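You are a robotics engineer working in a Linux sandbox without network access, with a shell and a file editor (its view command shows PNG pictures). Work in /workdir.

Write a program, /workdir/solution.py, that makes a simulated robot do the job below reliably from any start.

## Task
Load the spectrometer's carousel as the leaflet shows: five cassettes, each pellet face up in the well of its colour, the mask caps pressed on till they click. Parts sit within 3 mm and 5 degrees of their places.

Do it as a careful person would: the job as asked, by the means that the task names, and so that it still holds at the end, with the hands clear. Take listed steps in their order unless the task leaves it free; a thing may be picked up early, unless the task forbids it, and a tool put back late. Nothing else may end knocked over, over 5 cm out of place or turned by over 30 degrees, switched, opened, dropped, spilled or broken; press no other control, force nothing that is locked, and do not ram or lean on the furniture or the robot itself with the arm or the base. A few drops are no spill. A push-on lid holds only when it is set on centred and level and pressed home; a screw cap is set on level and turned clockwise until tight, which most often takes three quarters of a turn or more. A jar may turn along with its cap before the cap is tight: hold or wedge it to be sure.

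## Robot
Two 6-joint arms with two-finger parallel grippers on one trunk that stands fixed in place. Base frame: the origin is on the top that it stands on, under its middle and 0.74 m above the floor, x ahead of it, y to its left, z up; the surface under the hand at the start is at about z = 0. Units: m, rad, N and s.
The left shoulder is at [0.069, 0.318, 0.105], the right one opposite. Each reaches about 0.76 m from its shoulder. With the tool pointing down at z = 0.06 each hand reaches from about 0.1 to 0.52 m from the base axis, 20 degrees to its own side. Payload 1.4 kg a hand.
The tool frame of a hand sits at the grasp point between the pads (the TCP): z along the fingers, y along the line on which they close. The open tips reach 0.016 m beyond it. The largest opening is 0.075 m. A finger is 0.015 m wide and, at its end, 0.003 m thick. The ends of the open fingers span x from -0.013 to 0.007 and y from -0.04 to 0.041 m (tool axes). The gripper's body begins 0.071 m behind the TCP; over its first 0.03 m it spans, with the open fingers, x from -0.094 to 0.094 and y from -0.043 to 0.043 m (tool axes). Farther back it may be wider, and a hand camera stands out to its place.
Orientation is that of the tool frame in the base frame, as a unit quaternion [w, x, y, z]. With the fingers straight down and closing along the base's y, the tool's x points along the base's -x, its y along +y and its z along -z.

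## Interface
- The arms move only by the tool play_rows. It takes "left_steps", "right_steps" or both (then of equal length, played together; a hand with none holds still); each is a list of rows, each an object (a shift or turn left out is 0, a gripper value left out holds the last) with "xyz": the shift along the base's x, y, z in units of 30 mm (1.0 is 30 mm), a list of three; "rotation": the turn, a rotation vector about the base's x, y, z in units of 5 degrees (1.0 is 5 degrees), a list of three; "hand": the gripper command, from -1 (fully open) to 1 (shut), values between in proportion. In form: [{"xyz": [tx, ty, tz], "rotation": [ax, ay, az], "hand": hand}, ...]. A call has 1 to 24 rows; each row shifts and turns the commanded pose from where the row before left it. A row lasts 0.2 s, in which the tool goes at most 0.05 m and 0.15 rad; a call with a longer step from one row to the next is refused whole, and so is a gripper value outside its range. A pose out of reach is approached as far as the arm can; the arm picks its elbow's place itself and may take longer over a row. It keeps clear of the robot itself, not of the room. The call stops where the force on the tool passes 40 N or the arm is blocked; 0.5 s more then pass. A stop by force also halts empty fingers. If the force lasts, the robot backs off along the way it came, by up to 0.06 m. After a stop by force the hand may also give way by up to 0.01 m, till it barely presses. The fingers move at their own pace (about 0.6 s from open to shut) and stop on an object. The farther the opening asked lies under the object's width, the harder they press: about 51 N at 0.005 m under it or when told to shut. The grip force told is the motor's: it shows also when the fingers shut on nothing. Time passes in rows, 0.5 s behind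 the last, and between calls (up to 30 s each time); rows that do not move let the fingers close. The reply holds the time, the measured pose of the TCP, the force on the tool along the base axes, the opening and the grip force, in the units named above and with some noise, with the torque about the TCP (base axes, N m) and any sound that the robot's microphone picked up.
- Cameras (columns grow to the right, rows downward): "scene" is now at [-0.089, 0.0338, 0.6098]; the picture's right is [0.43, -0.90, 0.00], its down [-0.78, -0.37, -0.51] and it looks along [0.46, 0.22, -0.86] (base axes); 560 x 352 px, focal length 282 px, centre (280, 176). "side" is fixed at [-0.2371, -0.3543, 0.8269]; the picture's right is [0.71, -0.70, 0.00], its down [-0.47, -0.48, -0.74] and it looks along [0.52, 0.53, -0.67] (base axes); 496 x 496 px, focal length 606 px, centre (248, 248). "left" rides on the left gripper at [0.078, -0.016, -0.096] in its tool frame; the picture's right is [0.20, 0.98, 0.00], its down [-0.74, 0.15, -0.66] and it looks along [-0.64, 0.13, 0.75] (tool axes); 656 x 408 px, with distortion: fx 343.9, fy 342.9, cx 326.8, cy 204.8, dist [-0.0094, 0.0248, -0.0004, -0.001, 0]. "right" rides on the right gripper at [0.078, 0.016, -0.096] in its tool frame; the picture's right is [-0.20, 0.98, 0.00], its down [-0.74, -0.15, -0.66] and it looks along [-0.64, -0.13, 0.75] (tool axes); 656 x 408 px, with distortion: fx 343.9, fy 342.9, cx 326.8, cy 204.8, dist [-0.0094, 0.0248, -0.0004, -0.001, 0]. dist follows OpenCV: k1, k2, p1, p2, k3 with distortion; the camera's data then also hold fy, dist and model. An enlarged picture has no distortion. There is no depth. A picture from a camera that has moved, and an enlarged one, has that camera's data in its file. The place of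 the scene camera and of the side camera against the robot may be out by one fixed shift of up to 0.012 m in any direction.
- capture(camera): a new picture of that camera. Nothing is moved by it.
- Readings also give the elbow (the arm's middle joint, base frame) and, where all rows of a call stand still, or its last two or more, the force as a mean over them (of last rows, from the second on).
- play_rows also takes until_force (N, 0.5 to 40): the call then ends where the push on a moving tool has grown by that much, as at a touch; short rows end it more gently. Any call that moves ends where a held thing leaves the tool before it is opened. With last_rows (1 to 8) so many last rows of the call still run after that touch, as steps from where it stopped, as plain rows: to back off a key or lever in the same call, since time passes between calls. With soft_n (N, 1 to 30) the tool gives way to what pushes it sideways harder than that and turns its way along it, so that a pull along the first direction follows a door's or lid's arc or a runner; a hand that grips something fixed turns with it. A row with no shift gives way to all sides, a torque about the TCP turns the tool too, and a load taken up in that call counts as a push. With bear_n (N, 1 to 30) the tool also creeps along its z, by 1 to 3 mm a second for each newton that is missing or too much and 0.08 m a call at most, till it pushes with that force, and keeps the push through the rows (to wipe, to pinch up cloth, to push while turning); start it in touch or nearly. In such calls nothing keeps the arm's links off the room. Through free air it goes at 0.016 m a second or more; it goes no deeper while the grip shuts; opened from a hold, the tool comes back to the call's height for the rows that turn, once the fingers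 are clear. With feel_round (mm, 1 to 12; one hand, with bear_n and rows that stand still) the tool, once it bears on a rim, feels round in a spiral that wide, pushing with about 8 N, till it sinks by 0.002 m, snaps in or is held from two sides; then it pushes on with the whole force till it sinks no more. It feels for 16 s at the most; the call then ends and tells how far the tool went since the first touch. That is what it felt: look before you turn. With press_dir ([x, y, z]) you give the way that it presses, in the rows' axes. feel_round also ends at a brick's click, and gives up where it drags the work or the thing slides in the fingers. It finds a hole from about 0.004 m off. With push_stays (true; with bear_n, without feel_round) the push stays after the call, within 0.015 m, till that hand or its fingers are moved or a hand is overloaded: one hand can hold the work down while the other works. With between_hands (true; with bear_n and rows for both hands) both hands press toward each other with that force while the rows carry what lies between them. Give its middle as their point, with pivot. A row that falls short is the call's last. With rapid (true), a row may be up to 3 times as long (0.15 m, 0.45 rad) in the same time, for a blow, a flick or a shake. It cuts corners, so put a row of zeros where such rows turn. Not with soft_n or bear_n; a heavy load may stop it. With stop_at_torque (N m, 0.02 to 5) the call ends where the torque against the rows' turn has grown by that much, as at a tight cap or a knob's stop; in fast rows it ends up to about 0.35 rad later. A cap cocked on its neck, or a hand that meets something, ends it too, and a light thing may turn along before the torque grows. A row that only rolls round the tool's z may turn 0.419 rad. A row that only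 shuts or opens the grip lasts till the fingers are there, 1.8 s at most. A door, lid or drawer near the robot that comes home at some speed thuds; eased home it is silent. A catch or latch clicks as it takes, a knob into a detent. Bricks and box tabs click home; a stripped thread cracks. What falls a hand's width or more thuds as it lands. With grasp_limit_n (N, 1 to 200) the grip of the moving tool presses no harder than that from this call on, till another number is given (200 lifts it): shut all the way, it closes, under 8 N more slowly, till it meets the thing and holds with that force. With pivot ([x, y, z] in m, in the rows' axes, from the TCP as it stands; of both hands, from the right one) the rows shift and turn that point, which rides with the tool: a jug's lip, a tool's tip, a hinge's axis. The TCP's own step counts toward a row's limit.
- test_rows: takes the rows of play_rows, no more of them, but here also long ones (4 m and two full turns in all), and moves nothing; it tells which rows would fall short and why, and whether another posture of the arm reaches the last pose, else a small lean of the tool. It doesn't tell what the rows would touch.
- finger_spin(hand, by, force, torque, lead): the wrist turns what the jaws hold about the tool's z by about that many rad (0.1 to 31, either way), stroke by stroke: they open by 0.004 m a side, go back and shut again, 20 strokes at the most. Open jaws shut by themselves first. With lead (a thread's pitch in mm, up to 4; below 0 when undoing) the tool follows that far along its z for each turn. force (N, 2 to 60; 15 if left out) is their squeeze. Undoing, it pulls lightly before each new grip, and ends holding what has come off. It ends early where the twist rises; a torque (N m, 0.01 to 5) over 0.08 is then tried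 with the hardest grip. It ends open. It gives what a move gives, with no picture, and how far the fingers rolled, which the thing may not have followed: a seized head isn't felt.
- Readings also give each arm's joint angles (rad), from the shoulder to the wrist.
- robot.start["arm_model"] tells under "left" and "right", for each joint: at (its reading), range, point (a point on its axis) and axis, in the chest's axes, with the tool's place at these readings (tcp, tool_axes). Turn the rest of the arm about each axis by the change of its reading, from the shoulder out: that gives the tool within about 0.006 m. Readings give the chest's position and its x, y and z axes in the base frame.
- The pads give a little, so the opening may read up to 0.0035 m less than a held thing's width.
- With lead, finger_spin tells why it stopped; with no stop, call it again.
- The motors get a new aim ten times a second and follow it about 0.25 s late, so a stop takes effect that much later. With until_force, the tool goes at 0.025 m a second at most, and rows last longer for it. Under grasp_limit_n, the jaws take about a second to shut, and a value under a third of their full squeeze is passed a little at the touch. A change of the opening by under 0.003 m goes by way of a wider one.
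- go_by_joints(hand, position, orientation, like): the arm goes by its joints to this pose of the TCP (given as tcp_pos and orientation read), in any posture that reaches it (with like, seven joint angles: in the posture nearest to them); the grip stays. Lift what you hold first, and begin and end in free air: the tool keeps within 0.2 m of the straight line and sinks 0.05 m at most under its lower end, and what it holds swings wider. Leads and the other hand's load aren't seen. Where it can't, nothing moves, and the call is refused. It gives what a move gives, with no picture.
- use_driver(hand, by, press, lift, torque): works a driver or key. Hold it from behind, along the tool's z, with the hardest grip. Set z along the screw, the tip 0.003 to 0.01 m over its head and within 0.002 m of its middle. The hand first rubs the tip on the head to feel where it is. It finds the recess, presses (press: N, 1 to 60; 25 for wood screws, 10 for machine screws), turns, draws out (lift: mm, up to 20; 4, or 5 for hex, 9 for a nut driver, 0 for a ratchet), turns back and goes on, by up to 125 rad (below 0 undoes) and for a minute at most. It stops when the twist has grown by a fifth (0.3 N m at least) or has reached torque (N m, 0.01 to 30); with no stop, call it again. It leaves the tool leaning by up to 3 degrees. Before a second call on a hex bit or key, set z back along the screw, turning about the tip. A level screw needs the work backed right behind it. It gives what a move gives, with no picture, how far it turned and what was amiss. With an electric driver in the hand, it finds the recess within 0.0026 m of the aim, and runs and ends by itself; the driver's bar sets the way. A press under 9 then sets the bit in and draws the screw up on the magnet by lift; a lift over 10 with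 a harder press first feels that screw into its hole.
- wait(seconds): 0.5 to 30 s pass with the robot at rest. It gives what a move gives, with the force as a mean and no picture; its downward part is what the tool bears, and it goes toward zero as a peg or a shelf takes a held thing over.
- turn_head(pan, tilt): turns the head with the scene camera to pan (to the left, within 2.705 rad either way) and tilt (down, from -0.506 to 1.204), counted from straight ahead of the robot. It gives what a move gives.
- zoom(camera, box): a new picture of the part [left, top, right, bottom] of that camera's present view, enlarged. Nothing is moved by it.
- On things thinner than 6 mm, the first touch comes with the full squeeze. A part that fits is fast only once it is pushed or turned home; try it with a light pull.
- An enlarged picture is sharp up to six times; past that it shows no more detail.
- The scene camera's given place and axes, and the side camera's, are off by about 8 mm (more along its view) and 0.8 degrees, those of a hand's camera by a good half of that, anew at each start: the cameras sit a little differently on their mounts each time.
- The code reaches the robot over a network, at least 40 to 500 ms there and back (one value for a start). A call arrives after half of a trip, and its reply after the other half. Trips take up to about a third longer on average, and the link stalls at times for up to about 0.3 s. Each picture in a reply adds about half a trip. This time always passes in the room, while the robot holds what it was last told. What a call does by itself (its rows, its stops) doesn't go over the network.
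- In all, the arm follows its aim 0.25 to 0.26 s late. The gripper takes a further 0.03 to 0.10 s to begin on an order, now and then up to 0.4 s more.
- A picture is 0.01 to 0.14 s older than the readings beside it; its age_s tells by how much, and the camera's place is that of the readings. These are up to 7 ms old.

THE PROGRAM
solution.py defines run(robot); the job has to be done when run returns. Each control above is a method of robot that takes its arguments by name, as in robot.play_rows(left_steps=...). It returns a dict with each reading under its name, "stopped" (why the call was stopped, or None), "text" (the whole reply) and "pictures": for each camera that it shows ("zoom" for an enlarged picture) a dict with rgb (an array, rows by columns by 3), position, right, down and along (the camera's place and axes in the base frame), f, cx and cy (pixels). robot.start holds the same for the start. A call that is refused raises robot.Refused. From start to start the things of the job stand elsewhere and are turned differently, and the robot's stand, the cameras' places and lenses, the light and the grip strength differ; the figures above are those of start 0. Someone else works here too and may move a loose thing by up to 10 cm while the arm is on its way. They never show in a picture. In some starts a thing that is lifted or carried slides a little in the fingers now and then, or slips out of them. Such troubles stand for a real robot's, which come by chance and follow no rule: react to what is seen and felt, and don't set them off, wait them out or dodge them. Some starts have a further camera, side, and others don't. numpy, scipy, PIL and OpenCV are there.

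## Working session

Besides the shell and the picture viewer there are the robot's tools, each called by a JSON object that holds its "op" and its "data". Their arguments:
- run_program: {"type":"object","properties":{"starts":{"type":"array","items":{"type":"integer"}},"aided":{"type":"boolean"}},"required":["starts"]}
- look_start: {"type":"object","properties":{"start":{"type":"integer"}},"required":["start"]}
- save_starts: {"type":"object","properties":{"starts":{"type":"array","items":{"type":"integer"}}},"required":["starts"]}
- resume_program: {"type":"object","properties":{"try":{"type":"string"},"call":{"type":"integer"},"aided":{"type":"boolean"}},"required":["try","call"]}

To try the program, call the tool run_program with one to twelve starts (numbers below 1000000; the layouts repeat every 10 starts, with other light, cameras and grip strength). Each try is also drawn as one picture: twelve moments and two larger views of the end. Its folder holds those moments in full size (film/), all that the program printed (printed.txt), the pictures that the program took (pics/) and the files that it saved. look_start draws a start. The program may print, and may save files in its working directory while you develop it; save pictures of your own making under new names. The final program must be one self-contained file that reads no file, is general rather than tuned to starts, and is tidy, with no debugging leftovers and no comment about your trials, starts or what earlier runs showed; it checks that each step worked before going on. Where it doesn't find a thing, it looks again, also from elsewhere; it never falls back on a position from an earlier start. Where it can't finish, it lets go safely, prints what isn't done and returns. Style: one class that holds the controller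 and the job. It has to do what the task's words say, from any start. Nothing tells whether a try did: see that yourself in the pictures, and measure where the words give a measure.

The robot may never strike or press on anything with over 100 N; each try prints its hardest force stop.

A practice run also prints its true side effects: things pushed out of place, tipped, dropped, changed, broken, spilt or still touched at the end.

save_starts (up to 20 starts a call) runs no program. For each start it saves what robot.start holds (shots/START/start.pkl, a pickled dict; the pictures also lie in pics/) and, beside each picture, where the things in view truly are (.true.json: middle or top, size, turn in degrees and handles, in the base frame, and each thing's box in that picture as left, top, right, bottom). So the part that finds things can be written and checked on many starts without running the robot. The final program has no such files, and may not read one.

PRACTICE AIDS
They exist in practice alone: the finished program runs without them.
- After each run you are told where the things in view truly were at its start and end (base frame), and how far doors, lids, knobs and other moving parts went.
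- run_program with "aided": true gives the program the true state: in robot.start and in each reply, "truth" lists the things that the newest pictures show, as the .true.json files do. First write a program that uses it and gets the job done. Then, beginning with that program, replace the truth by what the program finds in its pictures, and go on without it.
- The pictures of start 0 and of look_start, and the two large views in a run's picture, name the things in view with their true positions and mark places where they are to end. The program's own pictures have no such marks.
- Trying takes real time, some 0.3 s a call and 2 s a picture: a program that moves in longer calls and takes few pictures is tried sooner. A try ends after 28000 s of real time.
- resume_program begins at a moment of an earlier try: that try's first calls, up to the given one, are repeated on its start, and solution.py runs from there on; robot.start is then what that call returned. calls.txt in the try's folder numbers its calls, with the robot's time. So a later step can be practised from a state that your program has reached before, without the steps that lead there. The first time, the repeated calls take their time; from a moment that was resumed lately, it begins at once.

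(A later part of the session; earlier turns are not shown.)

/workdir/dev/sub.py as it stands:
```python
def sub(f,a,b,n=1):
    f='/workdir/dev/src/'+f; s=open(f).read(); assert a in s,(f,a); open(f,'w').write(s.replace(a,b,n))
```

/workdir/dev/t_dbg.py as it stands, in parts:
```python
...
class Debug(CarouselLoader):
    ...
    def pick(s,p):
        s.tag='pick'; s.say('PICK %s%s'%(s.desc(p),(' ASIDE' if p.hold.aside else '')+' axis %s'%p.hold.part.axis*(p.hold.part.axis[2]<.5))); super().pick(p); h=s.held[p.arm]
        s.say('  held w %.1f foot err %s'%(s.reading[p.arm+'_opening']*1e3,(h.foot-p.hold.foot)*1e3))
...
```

```bash
cd /workdir/dev; cat src/a_head.py src/b_model.py
```

```text
"""Loads the spectrometer's carousel in the leaflet's order: bodies, supports, pellets, mask caps.

Every thing is found by fitting its outline to the edges in a picture. One Kalman filter holds the
places of the things together with the errors of the arms and cameras, so each picture also
calibrates the robot. Lengths are in metres, angles in radians; the table top is z = 0.
"""
from itertools import islice, product
from types import SimpleNamespace as Record

import cv2
import numpy as np
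from scipy.optimize import linear_sum_assignment
from scipy.spatial.transform import Rotation

UP = np.array([0.0, 0.0, 1.0])

# The arms. Joints: swing, shoulder, elbow, wrist pitch, wrist yaw, roll.
SIDE = {"left": 1, "right": -1}
FOOT = {arm: np.array([0.06, 0.3 * side, 0.0]) for arm, side in SIDE.items()}
LINKS = ((2, (0.02, 0, 0.105)), (1, (0, 0, 0.264)), (1, (-0.06, 0, 0.245)),
         (1, (0, 0, 0.074)), (0, (0, 0, 0)), (2, (0.044, 0, 0.1663)))
LINK_RADII = np.array([40, 40, 40, 40, 40, 40, 40, 40, 50, 62, 62, 52, 40, 40, 40]) / 1000
LOWER = np.array([-2.53, -1.49, 0.55, -1.49, -1.49, -2.01])
UPPER = np.array([2.53, 2.01, 3.0, 1.49, 1.49, 2.01])
STIFFNESS = np.array([80.0, 80.0, 80.0, 10.0, 10.0, 10.0])
LAG = np.array([0.007, 0.005, 0.006, 0.018, 0.016, 0.011])
LAG_PER_LOAD = np.array([0.0, 0.0027, 0.0024, 0.0, 0.0, 0.0])
SWING, SHOULDER = np.eye(6)[:2]
FOLDED = np.array([0.0, -0.62, 2.08, 1.42, 0.0, 0.0])
WIDEST = 0.075
PAD = np.array([-0.003, 0.0, 0.016])
FINGERTIP = np.array([0.005, 0.039, 0.016])
LEANS = np.arange(-0.6, 1.05, 0.1)
HEADINGS = np.radians(np.arange(-150, 151, 10))
CRUISE = 0.058
STEADY_ELBOW = 0.72

# What the filter holds for each camera, with the spread expected before any picture.
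SHIFT, TILT, MOUNT_SHIFT, MOUNT_TURN = slice(0, 3), slice(3, 6), slice(6, 9), slice(9, 12)
OFFSET, FLEX, DRIFT = slice(12, 18), slice(18, 24), slice(24, 30)
ARM_SPREAD = np.r_[0.015, 0.015, 0.006, 0.012, 0.012, 0.0, 0.004, 0.004, 0.006, [0.01] * 3,
                   0.02, 0.012, 0.012, 0.05, 0.05, 0.05, 0.0, 0.001, 0.001, 0.015, 0.015, 0.0,
                   0.002, 0.001, 0.001, 0.002, 0.002, 0.002]
SCENE_SPREAD = np.r_[0.002, 0.002, 0.008, 0.002, 0.002, 0.002, 0.006, 0.006, 0.01, [0.012] * 3]
GATE = 4.5
BLOCK = {"left": slice(0, 30), "right": slice(30, 60), "scene": slice(60, 72)}

# The map of bare table.
CELL = 0.01
GROUND = np.dstack(np.meshgrid(np.arange(-0.75, 1.05, CELL), np.arange(-1.25, 1.25, CELL), [0.0],
                               indexing="ij"))


def shape(radius, height, circles, wall=(), chamfer=0.0, **more):
    """A round thing. Circles are (radius, height, side): 0 on top, 1 outside, -1 inside; its rim is the first."""
    spans = {0: np.arange(0, 360, 10), 1: np.arange(-80, 81, 10), -1: np.arange(120, 241, 10)}
    rows = [(r, z, np.radians(angle), side, 0) for r, z, side in circles for angle in spans[side]]
    rows += [(radius, z, 0, 0, hand) for z in (np.linspace(*wall) if wall else ()) for hand in (-1, 1)]
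    r, z, angle, side, flank = np.array(rows).T
    return Record(radius=radius, height=height, r=r, z=z, angle=angle, side=side, flank=flank,
                  rim=np.arange(len(r)) < 36, chamfer=chamfer * (z == chamfer), **more)


# face: radius at which the colour shows; hold: height of the fingertips on the part; drag: the push
# (N) under which it slides without tipping; entries and seat: heights of its foot in the carousel
# where it meets a guide and where it rests.
KINDS = {
    "well": shape(0.033, 0.008, [(0.033, 0.008, 0), (0.0285, 0.008, 0), (0.0265, 0.006, -1),
                                 (0.033, 0.0, 1)], face=0.031, seat=0.022),
    "body": shape(0.026, 0.032, [(0.02255, 0.032, 0), (0.02085, 0.032, 0), (0.026, 0.0241, 1),
                                 (0.026, 0.002, 1)], (0.004, 0.022, 5), 0.002,
                  face=0.0217, hold=0.011, drag=0.4, entries=[0.030], seat=0.022),
    "support": shape(0.01945, 0.039, [(0.01945, 0.039, 0), (0.01745, 0.039, 0), (0.01945, 0.0025, 1)],
                     (0.005, 0.036, 9), 0.0025, face=0.008, hold=0.0295, drag=1.0, entries=[0.054], seat=0.026),
    "pellet": shape(0.0157, 0.0107, [(0.0157, 0.0107, 0), (0.0158, 0.0054, 1)], (0.006, 0.01, 2),
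                    face=0.008, hold=0.0035, drag=2.5, entries=[0.065], seat=0.062),
    "cap": shape(0.0273, 0.0306, [(0.0273, 0.0306, 0), (0.0146, 0.0306, 0), (0.0273, 0.0008, 1)],
                 (0.003, 0.028, 7), face=0.021, hold=0.012, drag=2.0, entries=[0.067, 0.054], seat=0.046),
}
UNDERSIDES = {
    "body": shape(0.026, 0.032, [(0.026, 0.030, 0), (0.026, 0.0079, 1)], (0.01, 0.028, 5)),
    "support": shape(0.01945, 0.039, [(0.01945, 0.0365, 0), (0.01945, 0.0, 1)], (0.003, 0.034, 9)),
    "pellet": shape(0.0157, 0.0107, [(0.0158, 0.0107, 0), (0.0157, 0.0, 1)], (0.002, 0.008, 2)),
    "cap": shape(0.0273, 0.0306, [(0.0273, 0.0306, 0), (0.0273, 0.0008, 1)], (0.003, 0.028, 7)),
}
ORDER = ("body", "support", "pellet", "cap")
PITCH_RADIUS, DISC_RADIUS = 0.07, 0.108
LYING = [np.array([np.cos(angle), np.sin(angle), 0.0]) for angle in np.radians(np.arange(0, 180, 15))]
PATIENCE = 36

# Redness, yellowness and brightness against the table's.
TONES = {"green": (-0.72, 0.16, -0.17), "black": (-0.03, -0.16, -1.15), "orange": (0.45, 0.56, -0.22),
         "white": (-0.06, -0.13, 0.33), "red": (0.74, -0.03, -0.9)}


def norm(vectors):
    return np.linalg.norm(vectors, axis=-1)


def unit(vectors):
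    return vectors / (norm(vectors)[..., None] + 1e-12)


def wrapped(angle):
    return (angle + np.pi) % (2 * np.pi) - np.pi


def any_plan(plans):
    return next(filter(None, plans), None)


def cheapest(plans):
    return min(filter(None, plans), key=lambda plan: plan.cost, default=None)


def spin(vector):
    return Rotation.from_rotvec(vector).as_matrix()


def turn(axis, angle):
    """Rotation matrices about the x, y or z axis (0, 1, 2)."""
    matrix = np.zeros(np.shape(angle) + (3, 3))
    i, j = (axis + 1) % 3, (axis + 2) % 3
    matrix[..., axis, axis] = 1
    matrix[..., i, i] = matrix[..., j, j] = np.cos(angle)
    matrix[..., j, i], matrix[..., i, j] = np.sin(angle), -np.sin(angle)
    return matrix


def attitude(heading, lean, roll=0.0):
    """Tool axes with the fingers leaning from straight down toward a heading."""
    return turn(2, heading) @ turn(1, np.pi - lean) @ turn(2, roll)


def folded(joints, share=1.0):
    """A posture drawn in toward the folded one, at the same swing."""
    return joints + share * (FOLDED - joints) * (1 - SWING)


def half_height(form, upward):
    """Half the height that a thing takes up when its axis has this upward part."""
    return form.height / 2 * abs(upward) + form.radius * np.sqrt(max(0.0, 1 - upward ** 2))


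def resting(axis):
    """The nearest of the ways in which a thing's axis can point when it rests on the table."""
    return np.sign(axis[2]) * UP if abs(axis[2]) > 0.5 else unit(axis * (1, 1, 0))


def held_as(part, foot, axis, aside=False):
    """A part's place in a tool's frame, with the lean of the tool at which the part is upright."""
    axis = unit(axis * (1, 0, 1))
    return Record(part=part, foot=foot, axis=axis, lean=np.arctan2(-axis[0], -axis[2]), aside=aside)


def forward(joints):
    """The ends of the links, the TCP last, and the tool's axes, seen from the arm's foot."""
    axes, place, places = np.eye(3), np.zeros(3), []
    for j, (axis, link) in enumerate(LINKS):
        axes = axes @ turn(axis, joints[..., j])
        place = place + axes @ link
        places.append(place)
    return np.stack(places, -2), axes


def inverse(place, axes):
    """The elbow-up joints for a tool pose seen from the arm's foot; NaN where there are none."""
    wrist = place - axes @ LINKS[5][1]
    swing = np.arctan2(wrist[..., 1], wrist[..., 0])
    local = turn(2, -swing) @ axes
    pitch = (np.arctan2(local[..., 0, 2], local[..., 2, 2]) + 1) % (2 * np.pi) - 1
    out = norm(wrist[..., :2]) - 0.02 - 0.074 * np.sin(pitch)
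    high = wrist[..., 2] - 0.105 - 0.074 * np.cos(pitch)
    upper, fore = 0.264, np.hypot(0.06, 0.245)
    cosine = (out ** 2 + high ** 2 - upper ** 2 - fore ** 2) / (2 * upper * fore)
    bend = np.arccos(np.where(abs(cosine) <= 1, cosine, np.nan))
    shoulder = np.arctan2(out, high) - np.arctan2(fore * np.sin(bend), upper + fore * cosine)
    elbow = bend + np.arctan2(0.06, 0.245)
    return np.stack([swing, shoulder, elbow, pitch - shoulder - elbow,
                     -np.arcsin(np.clip(local[..., 1, 2], -1, 1)),
                     np.arctan2(local[..., 1, 0], local[..., 1, 1])], -1)


def weight(joints):
    """Roughly the torque of the arm's own weight on each joint (N m)."""
    pitch, yaw = joints[..., 1:4].sum(-1), joints[..., 4]
    wrist = np.sin(pitch) * (0.4 + 0.65 * np.cos(yaw))
    elbow = wrist + 4.0 * np.sin(joints[..., 1] + joints[..., 2] - 0.24)
    shoulder = elbow + 7.5 * np.sin(joints[..., 1])
    return np.stack([0 * yaw, shoulder, elbow, wrist, 0.65 * np.cos(pitch) * np.sin(yaw), 0 * yaw], -1)


def finger_points(opening):
    """Points on the inner and outer faces of both fingers, in the tool's frame."""
    points = []
    for back in (0.0, 0.008, 0.018, 0.03, 0.044, 0.06, 0.076):
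        width = 0.015 + 0.95 * back + 0.6 * max(0.0, back - 0.044)
        for x in np.linspace(0.005, 0.005 - width, 2 + int(width / 0.02)):
            points += [(x, opening / 2 + y, 0.016 - back) for y in (0.0, 0.003 + 0.33 * back)]
    return np.array(points), np.array(points) * (1, -1, 1)


class CarouselLoader:
    """The controller and the job."""

    def __init__(self, robot):
        self.robot, self.reading = robot, robot.start
        self.state = np.zeros(72)
        self.spread = np.diag(np.r_[ARM_SPREAD, ARM_SPREAD, SCENE_SPREAD] ** 2)
        self.things, self.shunned, self.calibrated, self.snapped = [], [], [], False
        self.surveys, self.searches, self.search_until = 0, 0, 10
        self.tumbled, self.least_elbow = set(), STEADY_ELBOW
        self.mount, self.command, self.table_tone = {}, {}, {}
        self.bare = (abs(GROUND[..., :2] - (0.18, 0)) < (0.1, 0.17)).all(-1)
        self.votes, self.inland = np.zeros((2,) + self.bare.shape)
        self.doubt = np.ones(self.bare.shape)
        self.held, self.last_view = dict.fromkeys(SIDE), dict.fromkeys(SIDE)
        self.extra_lag = {arm: np.zeros((3, 6)) for arm in SIDE}
        for arm in SIDE:
            places, axes = forward(self.joints(arm))
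            picture = robot.start["pictures"][arm]
            self.mount[arm] = (axes.T @ (picture["position"] - FOOT[arm] - places[-1]), axes.T @ self.axes_of(picture))

    # ---------------------------------------------------------------- the robot's true pose

    def joints(self, arm):
        read, sign = self.reading[arm + "_joint angles"], -SIDE[arm]
        return np.array([sign * read[0], read[1], read[3], read[4], sign * (read[5] - np.pi / 2), sign * read[6]])

    def chain(self, arm, joints, errors=None):
        """Where the ends of the links and the tool's axes truly are at these readings."""
        errors = self.state[BLOCK[arm]] if errors is None else errors
        places, axes = forward(joints + errors[OFFSET] + errors[DRIFT] + errors[FLEX] * weight(joints))
        tilt = spin(errors[TILT])
        return FOOT[arm] + errors[SHIFT] + places @ tilt.T, tilt @ axes

    def base(self, arm):
        return FOOT[arm] + self.state[BLOCK[arm]][SHIFT]

    def polar(self, arm, points):
        """The bearing and the distance of points from an arm's base."""
        away = points - self.base(arm)
        return np.arctan2(away[..., 1], away[..., 0]), norm(away[..., :2])

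    def pose(self, arm, joints=None, errors=None):
        places, axes = self.chain(arm, self.joints(arm) if joints is None else joints, errors)
        return places[..., -1, :], axes

    def solve(self, arm, place, axes):
        """The readings at which the tool truly has this pose; NaN where it is out of reach."""
        errors = self.state[BLOCK[arm]]
        tilt = spin(errors[TILT])
        unloaded = inverse((place - FOOT[arm] - errors[SHIFT]) @ tilt, tilt.T @ axes) - errors[OFFSET] - errors[DRIFT]
        joints = unloaded - errors[FLEX] * weight(unloaded - errors[FLEX] * weight(unloaded))
        return np.where(((joints >= LOWER) & (joints <= UPPER)).all(-1, keepdims=True), joints, np.nan)

    def jacobian(self, arm, joints, point):
        """How a point that rides with the tool moves with each joint."""
        places, axes = self.pose(arm, joints + 1e-5 * np.eye(7, 6))
        points = places + axes @ point
        return (points[:6] - points[6]).T / 1e-5

    @staticmethod
    def hand_points(opening):
        """Balls (x, y, z, radius) that fill the hand, in the tool's frame."""
        fingers = np.pad(np.vstack(finger_points(opening)), ((0, 0), (0, 1)))
        palm = [(x, y, -0.073, 0.018) for x in (-0.085, -0.044, -0.003) for y in (-0.028, 0, 0.028)]
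        motor = [(-0.044, 0, z, 0.034) for z in (-0.11, -0.14, -0.17)]
        stalk = [(x, 0, -0.12, 0.014) for x in (0.0, 0.03, 0.06)]
        return np.vstack([fingers, palm, motor, stalk])

    def body(self, arm, joints, opening=WIDEST, laden=True):
        """Balls that fill the hand, what it holds and, last, the links: their centres and radii."""
        places, axes = self.chain(arm, joints)
        balls = np.vstack([self.hand_points(opening), (0.091, -0.019 * SIDE[arm], -0.111, 0.019)])
        if self.held[arm] and laden:
            hold, form = self.held[arm], KINDS[self.held[arm].part.kind]
            rim = self.circle(hold.foot, form.radius, hold.axis)[::3]
            balls = np.vstack([balls, np.pad([*rim, *(rim + form.height * hold.axis)], ((0, 0), (0, 1)))])
        centres = places[..., -1:, :] + balls[:, :3] @ np.swapaxes(axes, -1, -2)
        shares = np.linspace(1, 0.2, 5)[:, None]
        links = [places[..., j:j + 1, :] * (1 - shares) + places[..., j + 1:j + 2, :] * shares for j in (2, 1, 0)]
        return np.concatenate([centres, *links], -2), np.r_[balls[:, 3], LINK_RADII]

    def camera_pose(self, view, errors):
        if view.camera in SIDE:
            place, axes = self.pose(view.camera, view.joints, errors)
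            eye, axes = place + axes @ self.mount[view.camera][0], axes @ self.mount[view.camera][1]
        else:
            eye, axes = view.given[0] + errors[SHIFT], spin(errors[TILT]) @ view.given[1]
        return eye + axes @ errors[MOUNT_SHIFT], axes @ spin(errors[MOUNT_TURN])

    def place_view(self, view):
        view.eye, view.axes = self.camera_pose(view, self.state[BLOCK[view.camera]])
```

```bash
cd /workdir/dev; python3 - <<'E'
from sub import sub
sub('t_dbg.py',"' axis %s'%p.hold.part.axis*(p.hold.part.axis[2]<.5)","(' axis %s'%p.hold.part.axis if p.hold.part.axis[2]<.5 else '')")
E
./build.sh t_dbg.py; cat src/e_motion.py src/f_plan.py
```

```text
1794 ../solution.py

    # ---------------------------------------------------------------- moving

    @staticmethod
    def steps_between(path):
        """The tool's shifts and turns from each posture to the next."""
        places, axes = forward(np.asarray(path))
        turns = Rotation.from_matrix(axes[1:] @ axes[:-1].transpose(0, 2, 1)).as_rotvec()
        return np.diff(places[:, -1], axis=0), turns

    def rows_for(self, path):
        return [{"xyz": (shift / 0.03).tolist(), "rotation": (np.degrees(rotation) / 5).tolist()}
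                for shift, rotation in zip(*self.steps_between(path))]

    def send(self, arm, commands, opening=None):
        """Plays a path of joint commands; raises RuntimeError where the arm doesn't get through."""
        path = [self.command[arm]]
        for command in commands:
            shifts, turns = self.steps_between(np.linspace(path[-1], command, 9))
            count = 1 + int(8 * max(norm(shifts).max() / 0.044, norm(turns).max() / 0.135))
            path += list(np.linspace(path[-1], command, count + 1)[1:])
        rows = self.rows_for(path)
        if opening is not None:
            rows[0]["hand"] = float(1 - 2 * min(opening, WIDEST) / WIDEST)
        for start in range(0, len(rows), 24):
            self.reading = self.robot.play_rows(**{arm + "_steps": rows[start:start + 24]})
            self.snapped |= "snap" in self.reading["text"] or "click" in self.reading["text"]
            trouble = self.reading["stopped"] or ("out of reach" in self.reading["text"] and "it fell short")
            if trouble:
                self.take_up(arm)
                raise RuntimeError(f"the {arm} arm stopped: {trouble}")
        self.command[arm] = path[-1]

    def take_up(self, arm):
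        """Makes the commanded pose known: the present one, or one a little above it."""
        for lift in (0.0, 0.03, 0.1):
            joints = np.clip(self.joints(arm) - lift * SHOULDER, LOWER, UPPER)
            places, axes = forward(joints)
            sign = -SIDE[arm]
            like = [sign * joints[0], joints[1], 0.0, *joints[2:4], sign * joints[4] + np.pi / 2, sign * joints[5]]
            try:
                self.reading = self.robot.go_by_joints(
                    hand=arm, position=(FOOT[arm] + places[-1]).tolist(), like=[float(angle) for angle in like],
                    orientation=np.roll(Rotation.from_matrix(axes).as_quat(), 1).tolist())
            except self.robot.Refused:
                continue
            self.reading = self.robot.wait(seconds=0.5)
            break
        self.command[arm] = joints

    def follow(self, arm, path, opening=None, push=None, learn=False):
        """Takes the joints along a path, leading each by its friction, and leaves them unloaded.

        With push, a force at the fingertips is kept up on the way. With learn, the friction is
        corrected by what each joint falls short.
        """
        joints, way, commands = self.joints(arm), np.zeros(6, int), []
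        far, rest = abs(path[-1] - joints).max() > 0.03, self.command[arm] if push is None else joints
        for goal in path:
            moving = abs(goal - joints) > 0.0012
            way, joints = np.where(moving, np.sign(goal - joints), way).astype(int), np.where(moving, goal, joints)
            lag = LAG + LAG_PER_LOAD * abs(weight(joints)) + self.extra_lag[arm][way, range(6)]
            load = 0 if push is None else push @ self.jacobian(arm, joints, PAD) / STIFFNESS
            rest = np.where(way != 0, joints, rest)
            commands.append(rest + way * lag + load)
        self.send(arm, commands + commands[-1:] * (1 + far) + [rest + load], opening)
        if learn:
            short = np.clip(way * (joints - self.joints(arm)), -0.008, 0.008)
            self.extra_lag[arm][way, range(6)] = np.clip(self.extra_lag[arm][way, range(6)] + 0.5 * short,
                                                         -0.6 * LAG, 0.02)

    def grip(self, arm, opening):
        self.send(arm, [self.command[arm]], opening)
        return self.reading[arm + "_opening"]

    def hindrance(self, arm, path):
        """What the robot says where it would be in its own way on a path; None where it wouldn't."""
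        picked = [path[k] for k in np.unique(np.linspace(0, len(path) - 1, 24).astype(int))]
        reply = self.robot.test_rows(**{arm + "_steps": self.rows_for([self.command[arm], *picked])})
        return reply["text"] if "hand would fall short" in reply["text"] else None

    def eased(self, corners):
        """Postures along a path with corners, a row apart, spaced for a gentle start and end."""
        fine = np.vstack([np.linspace(start, end, 16) for start, end in zip(corners, corners[1:])])
        shifts, turns = self.steps_between(fine)
        rows = np.r_[0, np.cumsum(np.maximum(norm(shifts) / 0.036, norm(turns) / 0.105) + 1e-9)]
        counts = np.arange(1, int(rows[-1]) + 4)
        times = np.cumsum(np.minimum(1, np.minimum(counts / 2, counts[::-1] / 3)))
        return np.array([np.interp(times / times[-1] * rows[-1], rows, joint) for joint in fine.T]).T

    def raised(self, arm, joints, heights):
        """Postures with the tool higher by these heights: straight up, or else by the shoulder alone."""
        place, axes = self.pose(arm, joints)
        reach, heights = self.polar(arm, place)[1], np.reshape(heights, (-1, 1))
        straight = self.solve(arm, place + heights * UP, np.tile(axes, (len(heights), 1, 1)))
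        if reach < 0.5 and np.isfinite(straight).all():
            return straight
        return joints - SHOULDER * heights / max(reach - 0.02, 0.1)

    def headroom(self, arm, joints, floor=CRUISE):
        """How far the hand, with what it holds, has to rise to be above a height."""
        centres, radii = self.body(arm, joints)
        return floor - (centres[:-5, 2] - radii[:-5]).min()

    def uncramped(self, arm, path):
        """The beginning of a path, as far as the robot's own parts leave room for it."""
        room = self.room(*self.body(arm, path, self.reading[arm + "_opening"]))
        return path[np.minimum.accumulate(room) > min(0.008, room[0] - 0.004)]

    def ascent(self, arm, joints, floor=CRUISE):
        """Postures that lift the hand over a height, and higher on a stretched arm, which wavers."""
        height = max(0.0, self.headroom(arm, joints, floor + np.interp(joints[2], (0.6, 1.0), (0.025, 0))))
        return self.uncramped(arm, self.raised(arm, joints, np.r_[0, min(0.003, height), np.linspace(0, height, 6)[1:]]))

    def rise(self, arm, floor=CRUISE):
        path = self.ascent(arm, self.joints(arm), floor)
        if abs(path[-1] - path[0]).max() > 0.005:
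            self.follow(arm, path[1:])

    def settle(self, arm, point, target, tolerance, ahead=0.0):
        """Brings a point of the tool to a target with the shoulder and the wrist.

        The tolerance is one length, or one for each of the base's axes. With ahead, only the wrist
        moves: it aims so that lowering the shoulder by about that angle will bring the point there.
        Returns the angle that is then left.
        """
        for tries_left in range(5, -1, -1):
            joints = self.joints(arm) + ahead * SHOULDER
            place, axes = self.pose(arm, joints)
            jacobian, step = self.jacobian(arm, joints, point)[:, (1, 3, 4)], np.zeros(6)
            step[[1, 3, 4]] = np.linalg.solve(jacobian.T @ jacobian + 0.04 ** 2 * np.eye(3),
                                              jacobian.T @ (target - place - axes @ point))
            if ahead:
                ahead, step[1] = ahead + step[1], 0
            if norm(jacobian @ step[[1, 3, 4]] / tolerance) < 1 or not tries_left:
                return ahead
            self.follow(arm, [self.joints(arm) + step], learn=True)

    # ---------------------------------------------------------------- planning

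    @staticmethod
    def clearance(centres, radii, cylinders):
        """For each posture, the least distance between its balls and some upright cylinders."""
        cylinders = np.array(cylinders)
        near = (cylinders[:, :2] + cylinders[:, 2:3] > centres[..., :2].min((0, 1)) - 0.1).all(1)
        near &= (cylinders[:, :2] - cylinders[:, 2:3] < centres[..., :2].max((0, 1)) + 0.1).all(1)
        x, y, radius, foot, top = np.float32(cylinders[near]).T
        east, north, high = np.float32(np.moveaxis(centres, -1, 0)[..., None])
        apart = np.maximum(np.hypot(east - x, north - y) - radius, np.maximum(foot - high, high - top))
        return (apart.min(-1, initial=1) - radii - 0.003 * (radii > 0)).min(-1)

    def room(self, centres, radii):
        """For each posture, how far the arm keeps from the robot's pole and feet and from itself."""
        own = (norm(centres[:, :-15, None] - centres[:, None, -5:]).min(-1) - radii[:-15]).min(-1) - 0.03
        return np.minimum(own, self.clearance(centres[:, :-2], radii[:-2], self.keep_out()))

    def gaps(self, arm, joints, opening, cylinders, laden=True):
        """For each posture: the gap to known things, to ground never seen bare, and the lowest height."""
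        centres, radii = self.body(arm, joints, opening, laden)
        room, centres, radii = self.room(centres, radii), centres[:, :-2], radii[:-2]
        known = np.minimum(self.clearance(centres, radii, cylinders), room / 2.5)
        unknown = (centres[..., 2] / 6 - self.inland[self.cell(centres)] - radii).min(-1)
        return known, unknown, (centres[..., 2] - radii - 0.003 * (radii > 0)).min(-1)

    def risks(self, arm, joints, opening, cylinders):
        """What speaks against each of some postures at a part; infinite where one can't be taken."""
        costs, valid = np.full(len(joints), np.inf), joints[:, 2] >= self.least_elbow
        if valid.any():
            joints = joints[valid]
            known, unknown, lowest = self.gaps(arm, joints, opening, cylinders, laden=False)
            cost = 5 * np.exp(-known / 0.004) + 40 * np.clip(0.02 - unknown, 0, 0.1)
            cost += np.exp(-np.minimum(joints - LOWER, UPPER - joints) / 0.1).sum(-1)
            cost += 30 * np.maximum(0, 1 - joints[:, 2]) ** 2
            for other, shunned in self.shunned:
                cost += 5 * (other == arm) * np.exp(-(norm(joints - shunned) / 0.3) ** 2)
            costs[valid] = np.where((known > 0.0005) & (lowest > 0.001), cost, np.inf)
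        return costs

    @staticmethod
    def hold_at(part, lean, tip=0.0):
        """Where a part's foot and axis lie in the frame of a tool that grips it at a lean.

        The part is tipped from upright by an angle, toward the heading of the tool.
        """
        form, up, axis = KINDS[part.kind], attitude(0, lean).T @ UP, attitude(0, lean + tip).T @ UP
        across = np.interp(lean, (-0.6, 0.35, 1.0), (-0.007, -0.003, 0.002))
        corner = min((x - across) * up[0] for x in (-0.01, 0.005))
        depth = form.height / 2 - form.hold if abs(np.cos(tip)) > 0.5 else 0.006
        return held_as(part, np.array([across, 0, PAD[2]]) + (depth + corner) * up - form.height / 2 * axis, axis)

    def stance(self, arm, hold, ground, cylinders, tip=0.0, headings=HEADINGS):
        """The best posture and opening for a hand whose part rests over a point at a tip, or None."""
        form, found = KINDS[hold.part.kind], []
        axes = attitude(self.polar(arm, ground)[0] + headings, hold.lean - tip)
        middle = ground + half_height(form, np.cos(tip)) * UP
        joints = self.solve(arm, middle - axes @ (hold.foot + form.height / 2 * hold.axis), axes)
        for margin, extra in ((0.007, 0), (0.0035, 1.5)):
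            opening = 2 * (form.radius + margin)
            costs = self.risks(arm, joints, opening, cylinders) + 0.7 * headings ** 2 + extra
            if np.isfinite(costs.min()):
                found.append(Record(arm=arm, hold=hold, opening=opening, cost=costs.min(), stroke=None,
                                    joints=joints[costs.argmin()], axis=axes[costs.argmin()] @ hold.axis))
        return cheapest(found)

    @staticmethod
    def landings(hold):
        """The tips at which a held part can be let go, the best first.

        Each tells how many quarter turns from upright the part will then come to rest.
        """
        form, found = KINDS[hold.part.kind], []
        brinks = np.pi / 2 + np.array([-1, 1]) * np.arctan2(form.height / 2, form.radius)
        for tip in (0.0, np.pi / 2, -np.pi / 2, np.pi, *wrapped(hold.lean - LEANS)):
            if LEANS[0] - 0.05 < wrapped(hold.lean - tip) < LEANS[-1] + 0.05 and abs(abs(tip) - brinks).min() > 0.24:
                turns = (abs(tip) > brinks).sum()
                fall = abs(abs(tip) - turns * np.pi / 2)
                found.append(Record(tip=tip, turns=turns, fall=fall, cost=12 * turns + 8 * fall))
        return sorted(found, key=lambda landing: landing.cost)

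    def grasps(self, arm, part, ground, axis, cylinders, leans=LEANS):
        """The best stance at each lean for gripping a part that rests over a point, with its axis so."""
        ways, found = [(np.arccos(axis[2]), HEADINGS)], []
        if abs(axis[2]) < 0.5:
            headings = np.arctan2(axis[1], axis[0]) - self.polar(arm, ground)[0] + np.array([0, -0.1, 0.1])
            ways = [(np.pi / 2, wrapped(headings)), (-np.pi / 2, wrapped(headings + np.pi))]
        for (tip, headings), lean in product(ways, leans):
            if grasp := self.stance(arm, self.hold_at(part, lean, tip), ground, cylinders, tip, headings):
                grasp.cost += 3 * (lean - 0.33) ** 2 if axis[2] > 0.5 else self.landings(grasp.hold)[0].cost
                found.append(grasp)
        return found

    def main_arm(self):
        return min(SIDE, key=lambda arm: self.polar(arm, self.carousel())[1])

    def placing(self, hold, well):
        foot = np.r_[self.foot(well)[:2], KINDS[hold.part.kind].seat]
        return self.stance(self.main_arm(), hold, foot, self.obstacles([well, hold.part, *well.stack]))

    def plan(self, part, well=None, spared=()):
        """The cheapest way to take up a part: for a well, for setting it aside, or failing that to drag it."""
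        main, cylinders, upright = self.main_arm(), self.around(part, spared), part.axis[2] > 0.5
        placings = [self.placing(self.hold_at(part, lean), well) for lean in LEANS if well and upright]
        placings = {placing.hold.lean: placing.cost for placing in placings if placing}
        detour = 4 + min((cost + 3 * (lean - 0.33) ** 2 for lean, cost in placings.items()), default=0)
        plans = [grasp for arm in SIDE for grasp in self.grasps(arm, part, self.ground(part), part.axis, cylinders)]
        for grasp in plans:
            lean = grasp.hold.lean
            direct = placings.get(lean, np.inf) + 30 * max(0, lean - 0.55, 0.1 - lean)
            grasp.hold.aside = grasp.arm != main or direct > detour
            grasp.cost += detour + 2 * (grasp.arm != main) if grasp.hold.aside else direct
        if self.ground(part)[2] < 0.005 and all(grasp.cost > (25 if upright else 50) for grasp in plans):
            plans += [self.plan_drag(arm, part, cylinders) for arm in SIDE]
        return cheapest(plans)

    def awkwardness(self, arm, points):
        """How far points lie out of an arm's easy reach, or too near to the robot and the carousel."""
        x, y, radius, foot, top = np.array(self.fixtures() + self.keep_out()).T[..., None]
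        lacking = np.where(top > 0.04, 0.12, 0.03) + radius - np.hypot(points[:, 0] - x, points[:, 1] - y)
        return np.maximum(0, self.polar(arm, points)[1] - 0.58) + (lacking * (foot < 0.2)).max(0).clip(0)

    def plan_drag(self, arm, part, cylinders):
        """A stroke with the shut fingers on a part's top that draws it to a better place, or None."""
        form, (*middle, girth, _, height) = KINDS[part.kind], self.cylinder(part)
        top, plans = np.array([*middle, height]), []
        bearing, reach = self.polar(arm, top)
        length = 0.04 if reach < 0.58 else np.clip(reach - 0.6, 0.02, 0.04)
        ways = -turn(2, bearing + np.radians(np.arange(0, 360, 20)))[..., 0]
        gains = (self.awkwardness(arm, top[None]) - self.awkwardness(arm, top + length * ways)) / length
        x, y, radius, foot, _ = np.array(cylinders).T[..., None]
        headings = np.arange(-0.6, 0.61, 0.1) if reach > 0.58 else np.arange(-3, 3.1, 0.25)
        leans = np.arange(1.05, 1.41, 0.05) if reach > 0.58 else np.arange(0.3, 1.3, 0.15)
        axes = np.array([attitude(bearing + heading, lean, roll)
                         for heading, lean, roll in product(headings, leans, (-np.pi / 2, np.pi / 2))])
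        for way, gain in zip(ways[gains > 0.6], gains[gains > 0.6]):
            lane = top + np.linspace(0.3, 1, 4)[:, None] * length * way
            if ((np.hypot(lane[:, 0] - x, lane[:, 1] - y) < radius + girth + 0.002) & (foot < 0.03)).any():
                continue
            for behind in (0.01, 0.005, 0.0, -0.005, -0.01):
                tips = top - behind * way + np.outer((0, length), way)
                ends = [self.solve(arm, tip - axes @ PAD, axes) for tip in tips]
                costs = sum(self.risks(arm, joints, 0, cylinders) for joints in ends) / 2
                costs += 28 - 3 * gain - 300 * behind + 4 * (1 + axes[:, 2, 2]) + 25 * (part.axis[2] < 0.5)
                if np.isfinite(costs.min()):
                    plans.append(Record(arm=arm, hold=Record(part=part), opening=0, cost=costs.min(),
                                        joints=ends[0][costs.argmin()], stroke=length * way))
        return cheapest(plans)

    def plan_clearing(self, part, depth=2):
        """A plan for a neighbour that keeps the hand from a part, or None."""
        others = [thing for kind in ORDER for thing in self.loose(kind) if thing is not part]
        others = sorted(others, key=lambda thing: norm(self.foot(thing) - self.foot(part)))[:6]
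        others = [thing for thing in others if norm(self.foot(thing) - self.foot(part)) < 0.2]
        if not self.plan(part, spared=others):
            return None
        blockers = [thing for thing in others if self.plan(part, spared=[thing])] or others
        plan = cheapest(self.plan(thing) for thing in blockers)
        if not plan and depth > 1:
            plan = cheapest(self.plan_clearing(thing, depth - 1) for thing in blockers[:3])
        return plan

    def free_spots(self, arm):
        """Places on the table with room round them, each with what speaks against it, the best first."""
        room = CELL * cv2.distanceTransform(np.uint8(self.bare & ~self.taken()), cv2.DIST_L2, 5)
        costs = 40 * np.maximum(0, 0.075 - room) + 1.5 * norm(GROUND - self.pose(arm)[0])
        costs += 10 * np.maximum(0, abs(self.polar(self.main_arm(), GROUND)[1] - 0.38) - 0.12)
        costs += norm(GROUND - self.carousel())
        costs[(room < KINDS[self.held[arm].part.kind].radius + 0.008) | (self.polar(arm, GROUND)[1] > 0.7)] = np.inf
        spots = []
        while len(spots) < 60 and np.isfinite(costs.min()):
            spots.append((GROUND.reshape(-1, 3)[costs.argmin()], costs.min()))
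            costs[norm(GROUND - spots[-1][0]) < 0.04] = np.inf
        return spots

    def plan_landing(self, arm, landing, spot, cost):
        """A stance that lets the held part go at a spot where the main arm takes it easily, or None."""
        hold, cylinders = self.held[arm], self.obstacles()
        headings = np.radians([-100, -80, 80, 100]) if landing.turns == 1 else HEADINGS
        stance = any_plan(self.stance(arm, hold, spot + drop * UP, cylinders, landing.tip, headings)
                          for drop in (0, 0.006)[:1 + (landing.tip != 0)])
        if not stance:
            return None
        stance.axis = (UP, unit(stance.axis * (1, 1, 0)), -UP)[landing.turns]
        leans = LEANS if landing.turns else (0.2, 0.4)
        again = cheapest(self.grasps(self.main_arm(), hold.part, spot, stance.axis, cylinders, leans))
        if again:
            stance.cost, stance.spot, stance.fall = stance.cost + again.cost + cost, spot, landing.fall
        return again and stance

    def plan_aside(self, arm):
        """A stance that sets the held part on free table, as nearly upright as the hand can, or None."""
        spots = self.free_spots(arm)
        return any_plan(cheapest(islice(filter(None, (self.plan_landing(arm, landing, *spot) for spot in spots)), 8))
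                        for landing in self.landings(self.held[arm]))

    def way_out(self, arm, joints, opening):
        """A posture beside a cramped one, from which the arm folds most freely."""
        place, axes = self.pose(arm, joints)
        shifts = [far * way + up * UP for far, way, up in
                  product((0.05, 0.1), turn(2, np.arange(8) * np.pi / 4)[..., 0], (0.0, 0.04))]
        postures = self.solve(arm, place + shifts, np.tile(axes, (len(shifts), 1, 1)))

        def gap(posture):
            path = np.vstack([np.linspace(joints, posture, 6)[2:], np.linspace(posture, folded(posture), 12)])
            return min(0.01, self.gaps(arm, path, opening, self.obstacles())[0].min())

        return max([joints, *postures[np.isfinite(postures).all(-1)]], key=gap)

    def routes(self, arm, goal, opening):
        """Paths of postures to a goal that keep clear of the things, by way of higher or more folded ones."""
        cylinders, ends = self.obstacles(), [self.joints(arm), goal]
        for cramped in (False, True):
            start, end = (self.way_out(arm, joints, opening) if cramped else joints for joints in ends)
            options = [[], [np.r_[end[0], start[1:]]], [np.r_[start[0], end[1:]]]]
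            pairs = [[self.raised(arm, joints, height)[0] for joints in (start, end)] for height in (0.02, 0.04, 0.08)]
            pairs += [[folded(joints, share) for joints in (start, end)] for share in (0.3, 0.6, 1.0)]
            options += [option for pair in pairs for option in (pair[:1], pair[1:], pair)]
            plans = []
            for option in options:
                path = self.eased([ends[0], start, *option, end, goal])
                fine = np.vstack([*ends, path, (path[1:] + path[:-1]) / 2])
                known, unknown, lowest = self.gaps(arm, fine, opening, cylinders)
                if known.min() > min(0.003, *(known[:2] - 0.001)) and (abs(fine.clip(LOWER, UPPER) - fine) < 0.04).all():
                    cost = 0.1 * len(path) + 10 * np.exp(-known / 0.006).mean() + 10 * np.exp(-known.min() / 0.006)
                    cost += 200 * np.clip(0.02 - unknown, 0, 0.1).mean() + 100 * np.clip(0.02 - unknown, 0, 0.1).max()
                    plans.append(Record(path=path, cost=cost + 300 * max(0, CRUISE - 0.008 - lowest.min())))
            yield from (plan.path for plan in sorted(plans, key=lambda plan: plan.cost)[:3])

    def make_room(self, arm, postures):
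        """Folds the other arm and swings it to where it keeps clear of some postures of this one."""
        other = next(other for other in SIDE if other != arm)
        centres, radii = self.body(arm, np.array(postures))
        now = self.joints(other)

        def gap(joints):
            balls, sizes = self.body(other, joints)
            return (norm(centres[:, radii > 0, None] - balls[::3]) - radii[radii > 0, None] - sizes[::3]).min()

        if abs(now - FOLDED)[1:].max() > 0.1 or gap(now) < 0.05:
            swings = SIDE[other] * np.arange(-0.4, 2.3, 0.2)
            swing = max(swings, key=lambda swing: min(gap(FOLDED + swing * SWING), 0.09) - 0.005 * abs(swing - now[0]))
            self.travel(other, FOLDED + swing * SWING, alone=True)

    def travel(self, arm, goal, opening=None, onward=(), alone=False):
        """Takes an arm to a posture through free air, if it can also go onward from there."""
        if abs(goal - self.joints(arm)).max() < 0.01 and opening is None:
            return None
        trouble = f"the {arm} arm has no free way"
        for path in self.routes(arm, goal, self.reading[arm + "_opening"] if opening is None else opening):
            if not alone:
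                self.make_room(arm, [*path, *onward])
            if not (trouble := self.hindrance(arm, [*path, *onward])):
                return self.follow(arm, path, opening)
        raise RuntimeError(trouble)Traceback (most recent call last):
  File "<stdin>", line 2, in <module>
  File "/workdir/dev/sub.py", line 2, in sub
    f='/workdir/dev/src/'+f; s=open(f).read(); assert a in s,(f,a); open(f,'w').write(s.replace(a,b,n))
                               ~~~~^^^
FileNotFoundError: [Errno 2] No such file or directory: '/workdir/dev/src/t_dbg.py'
```

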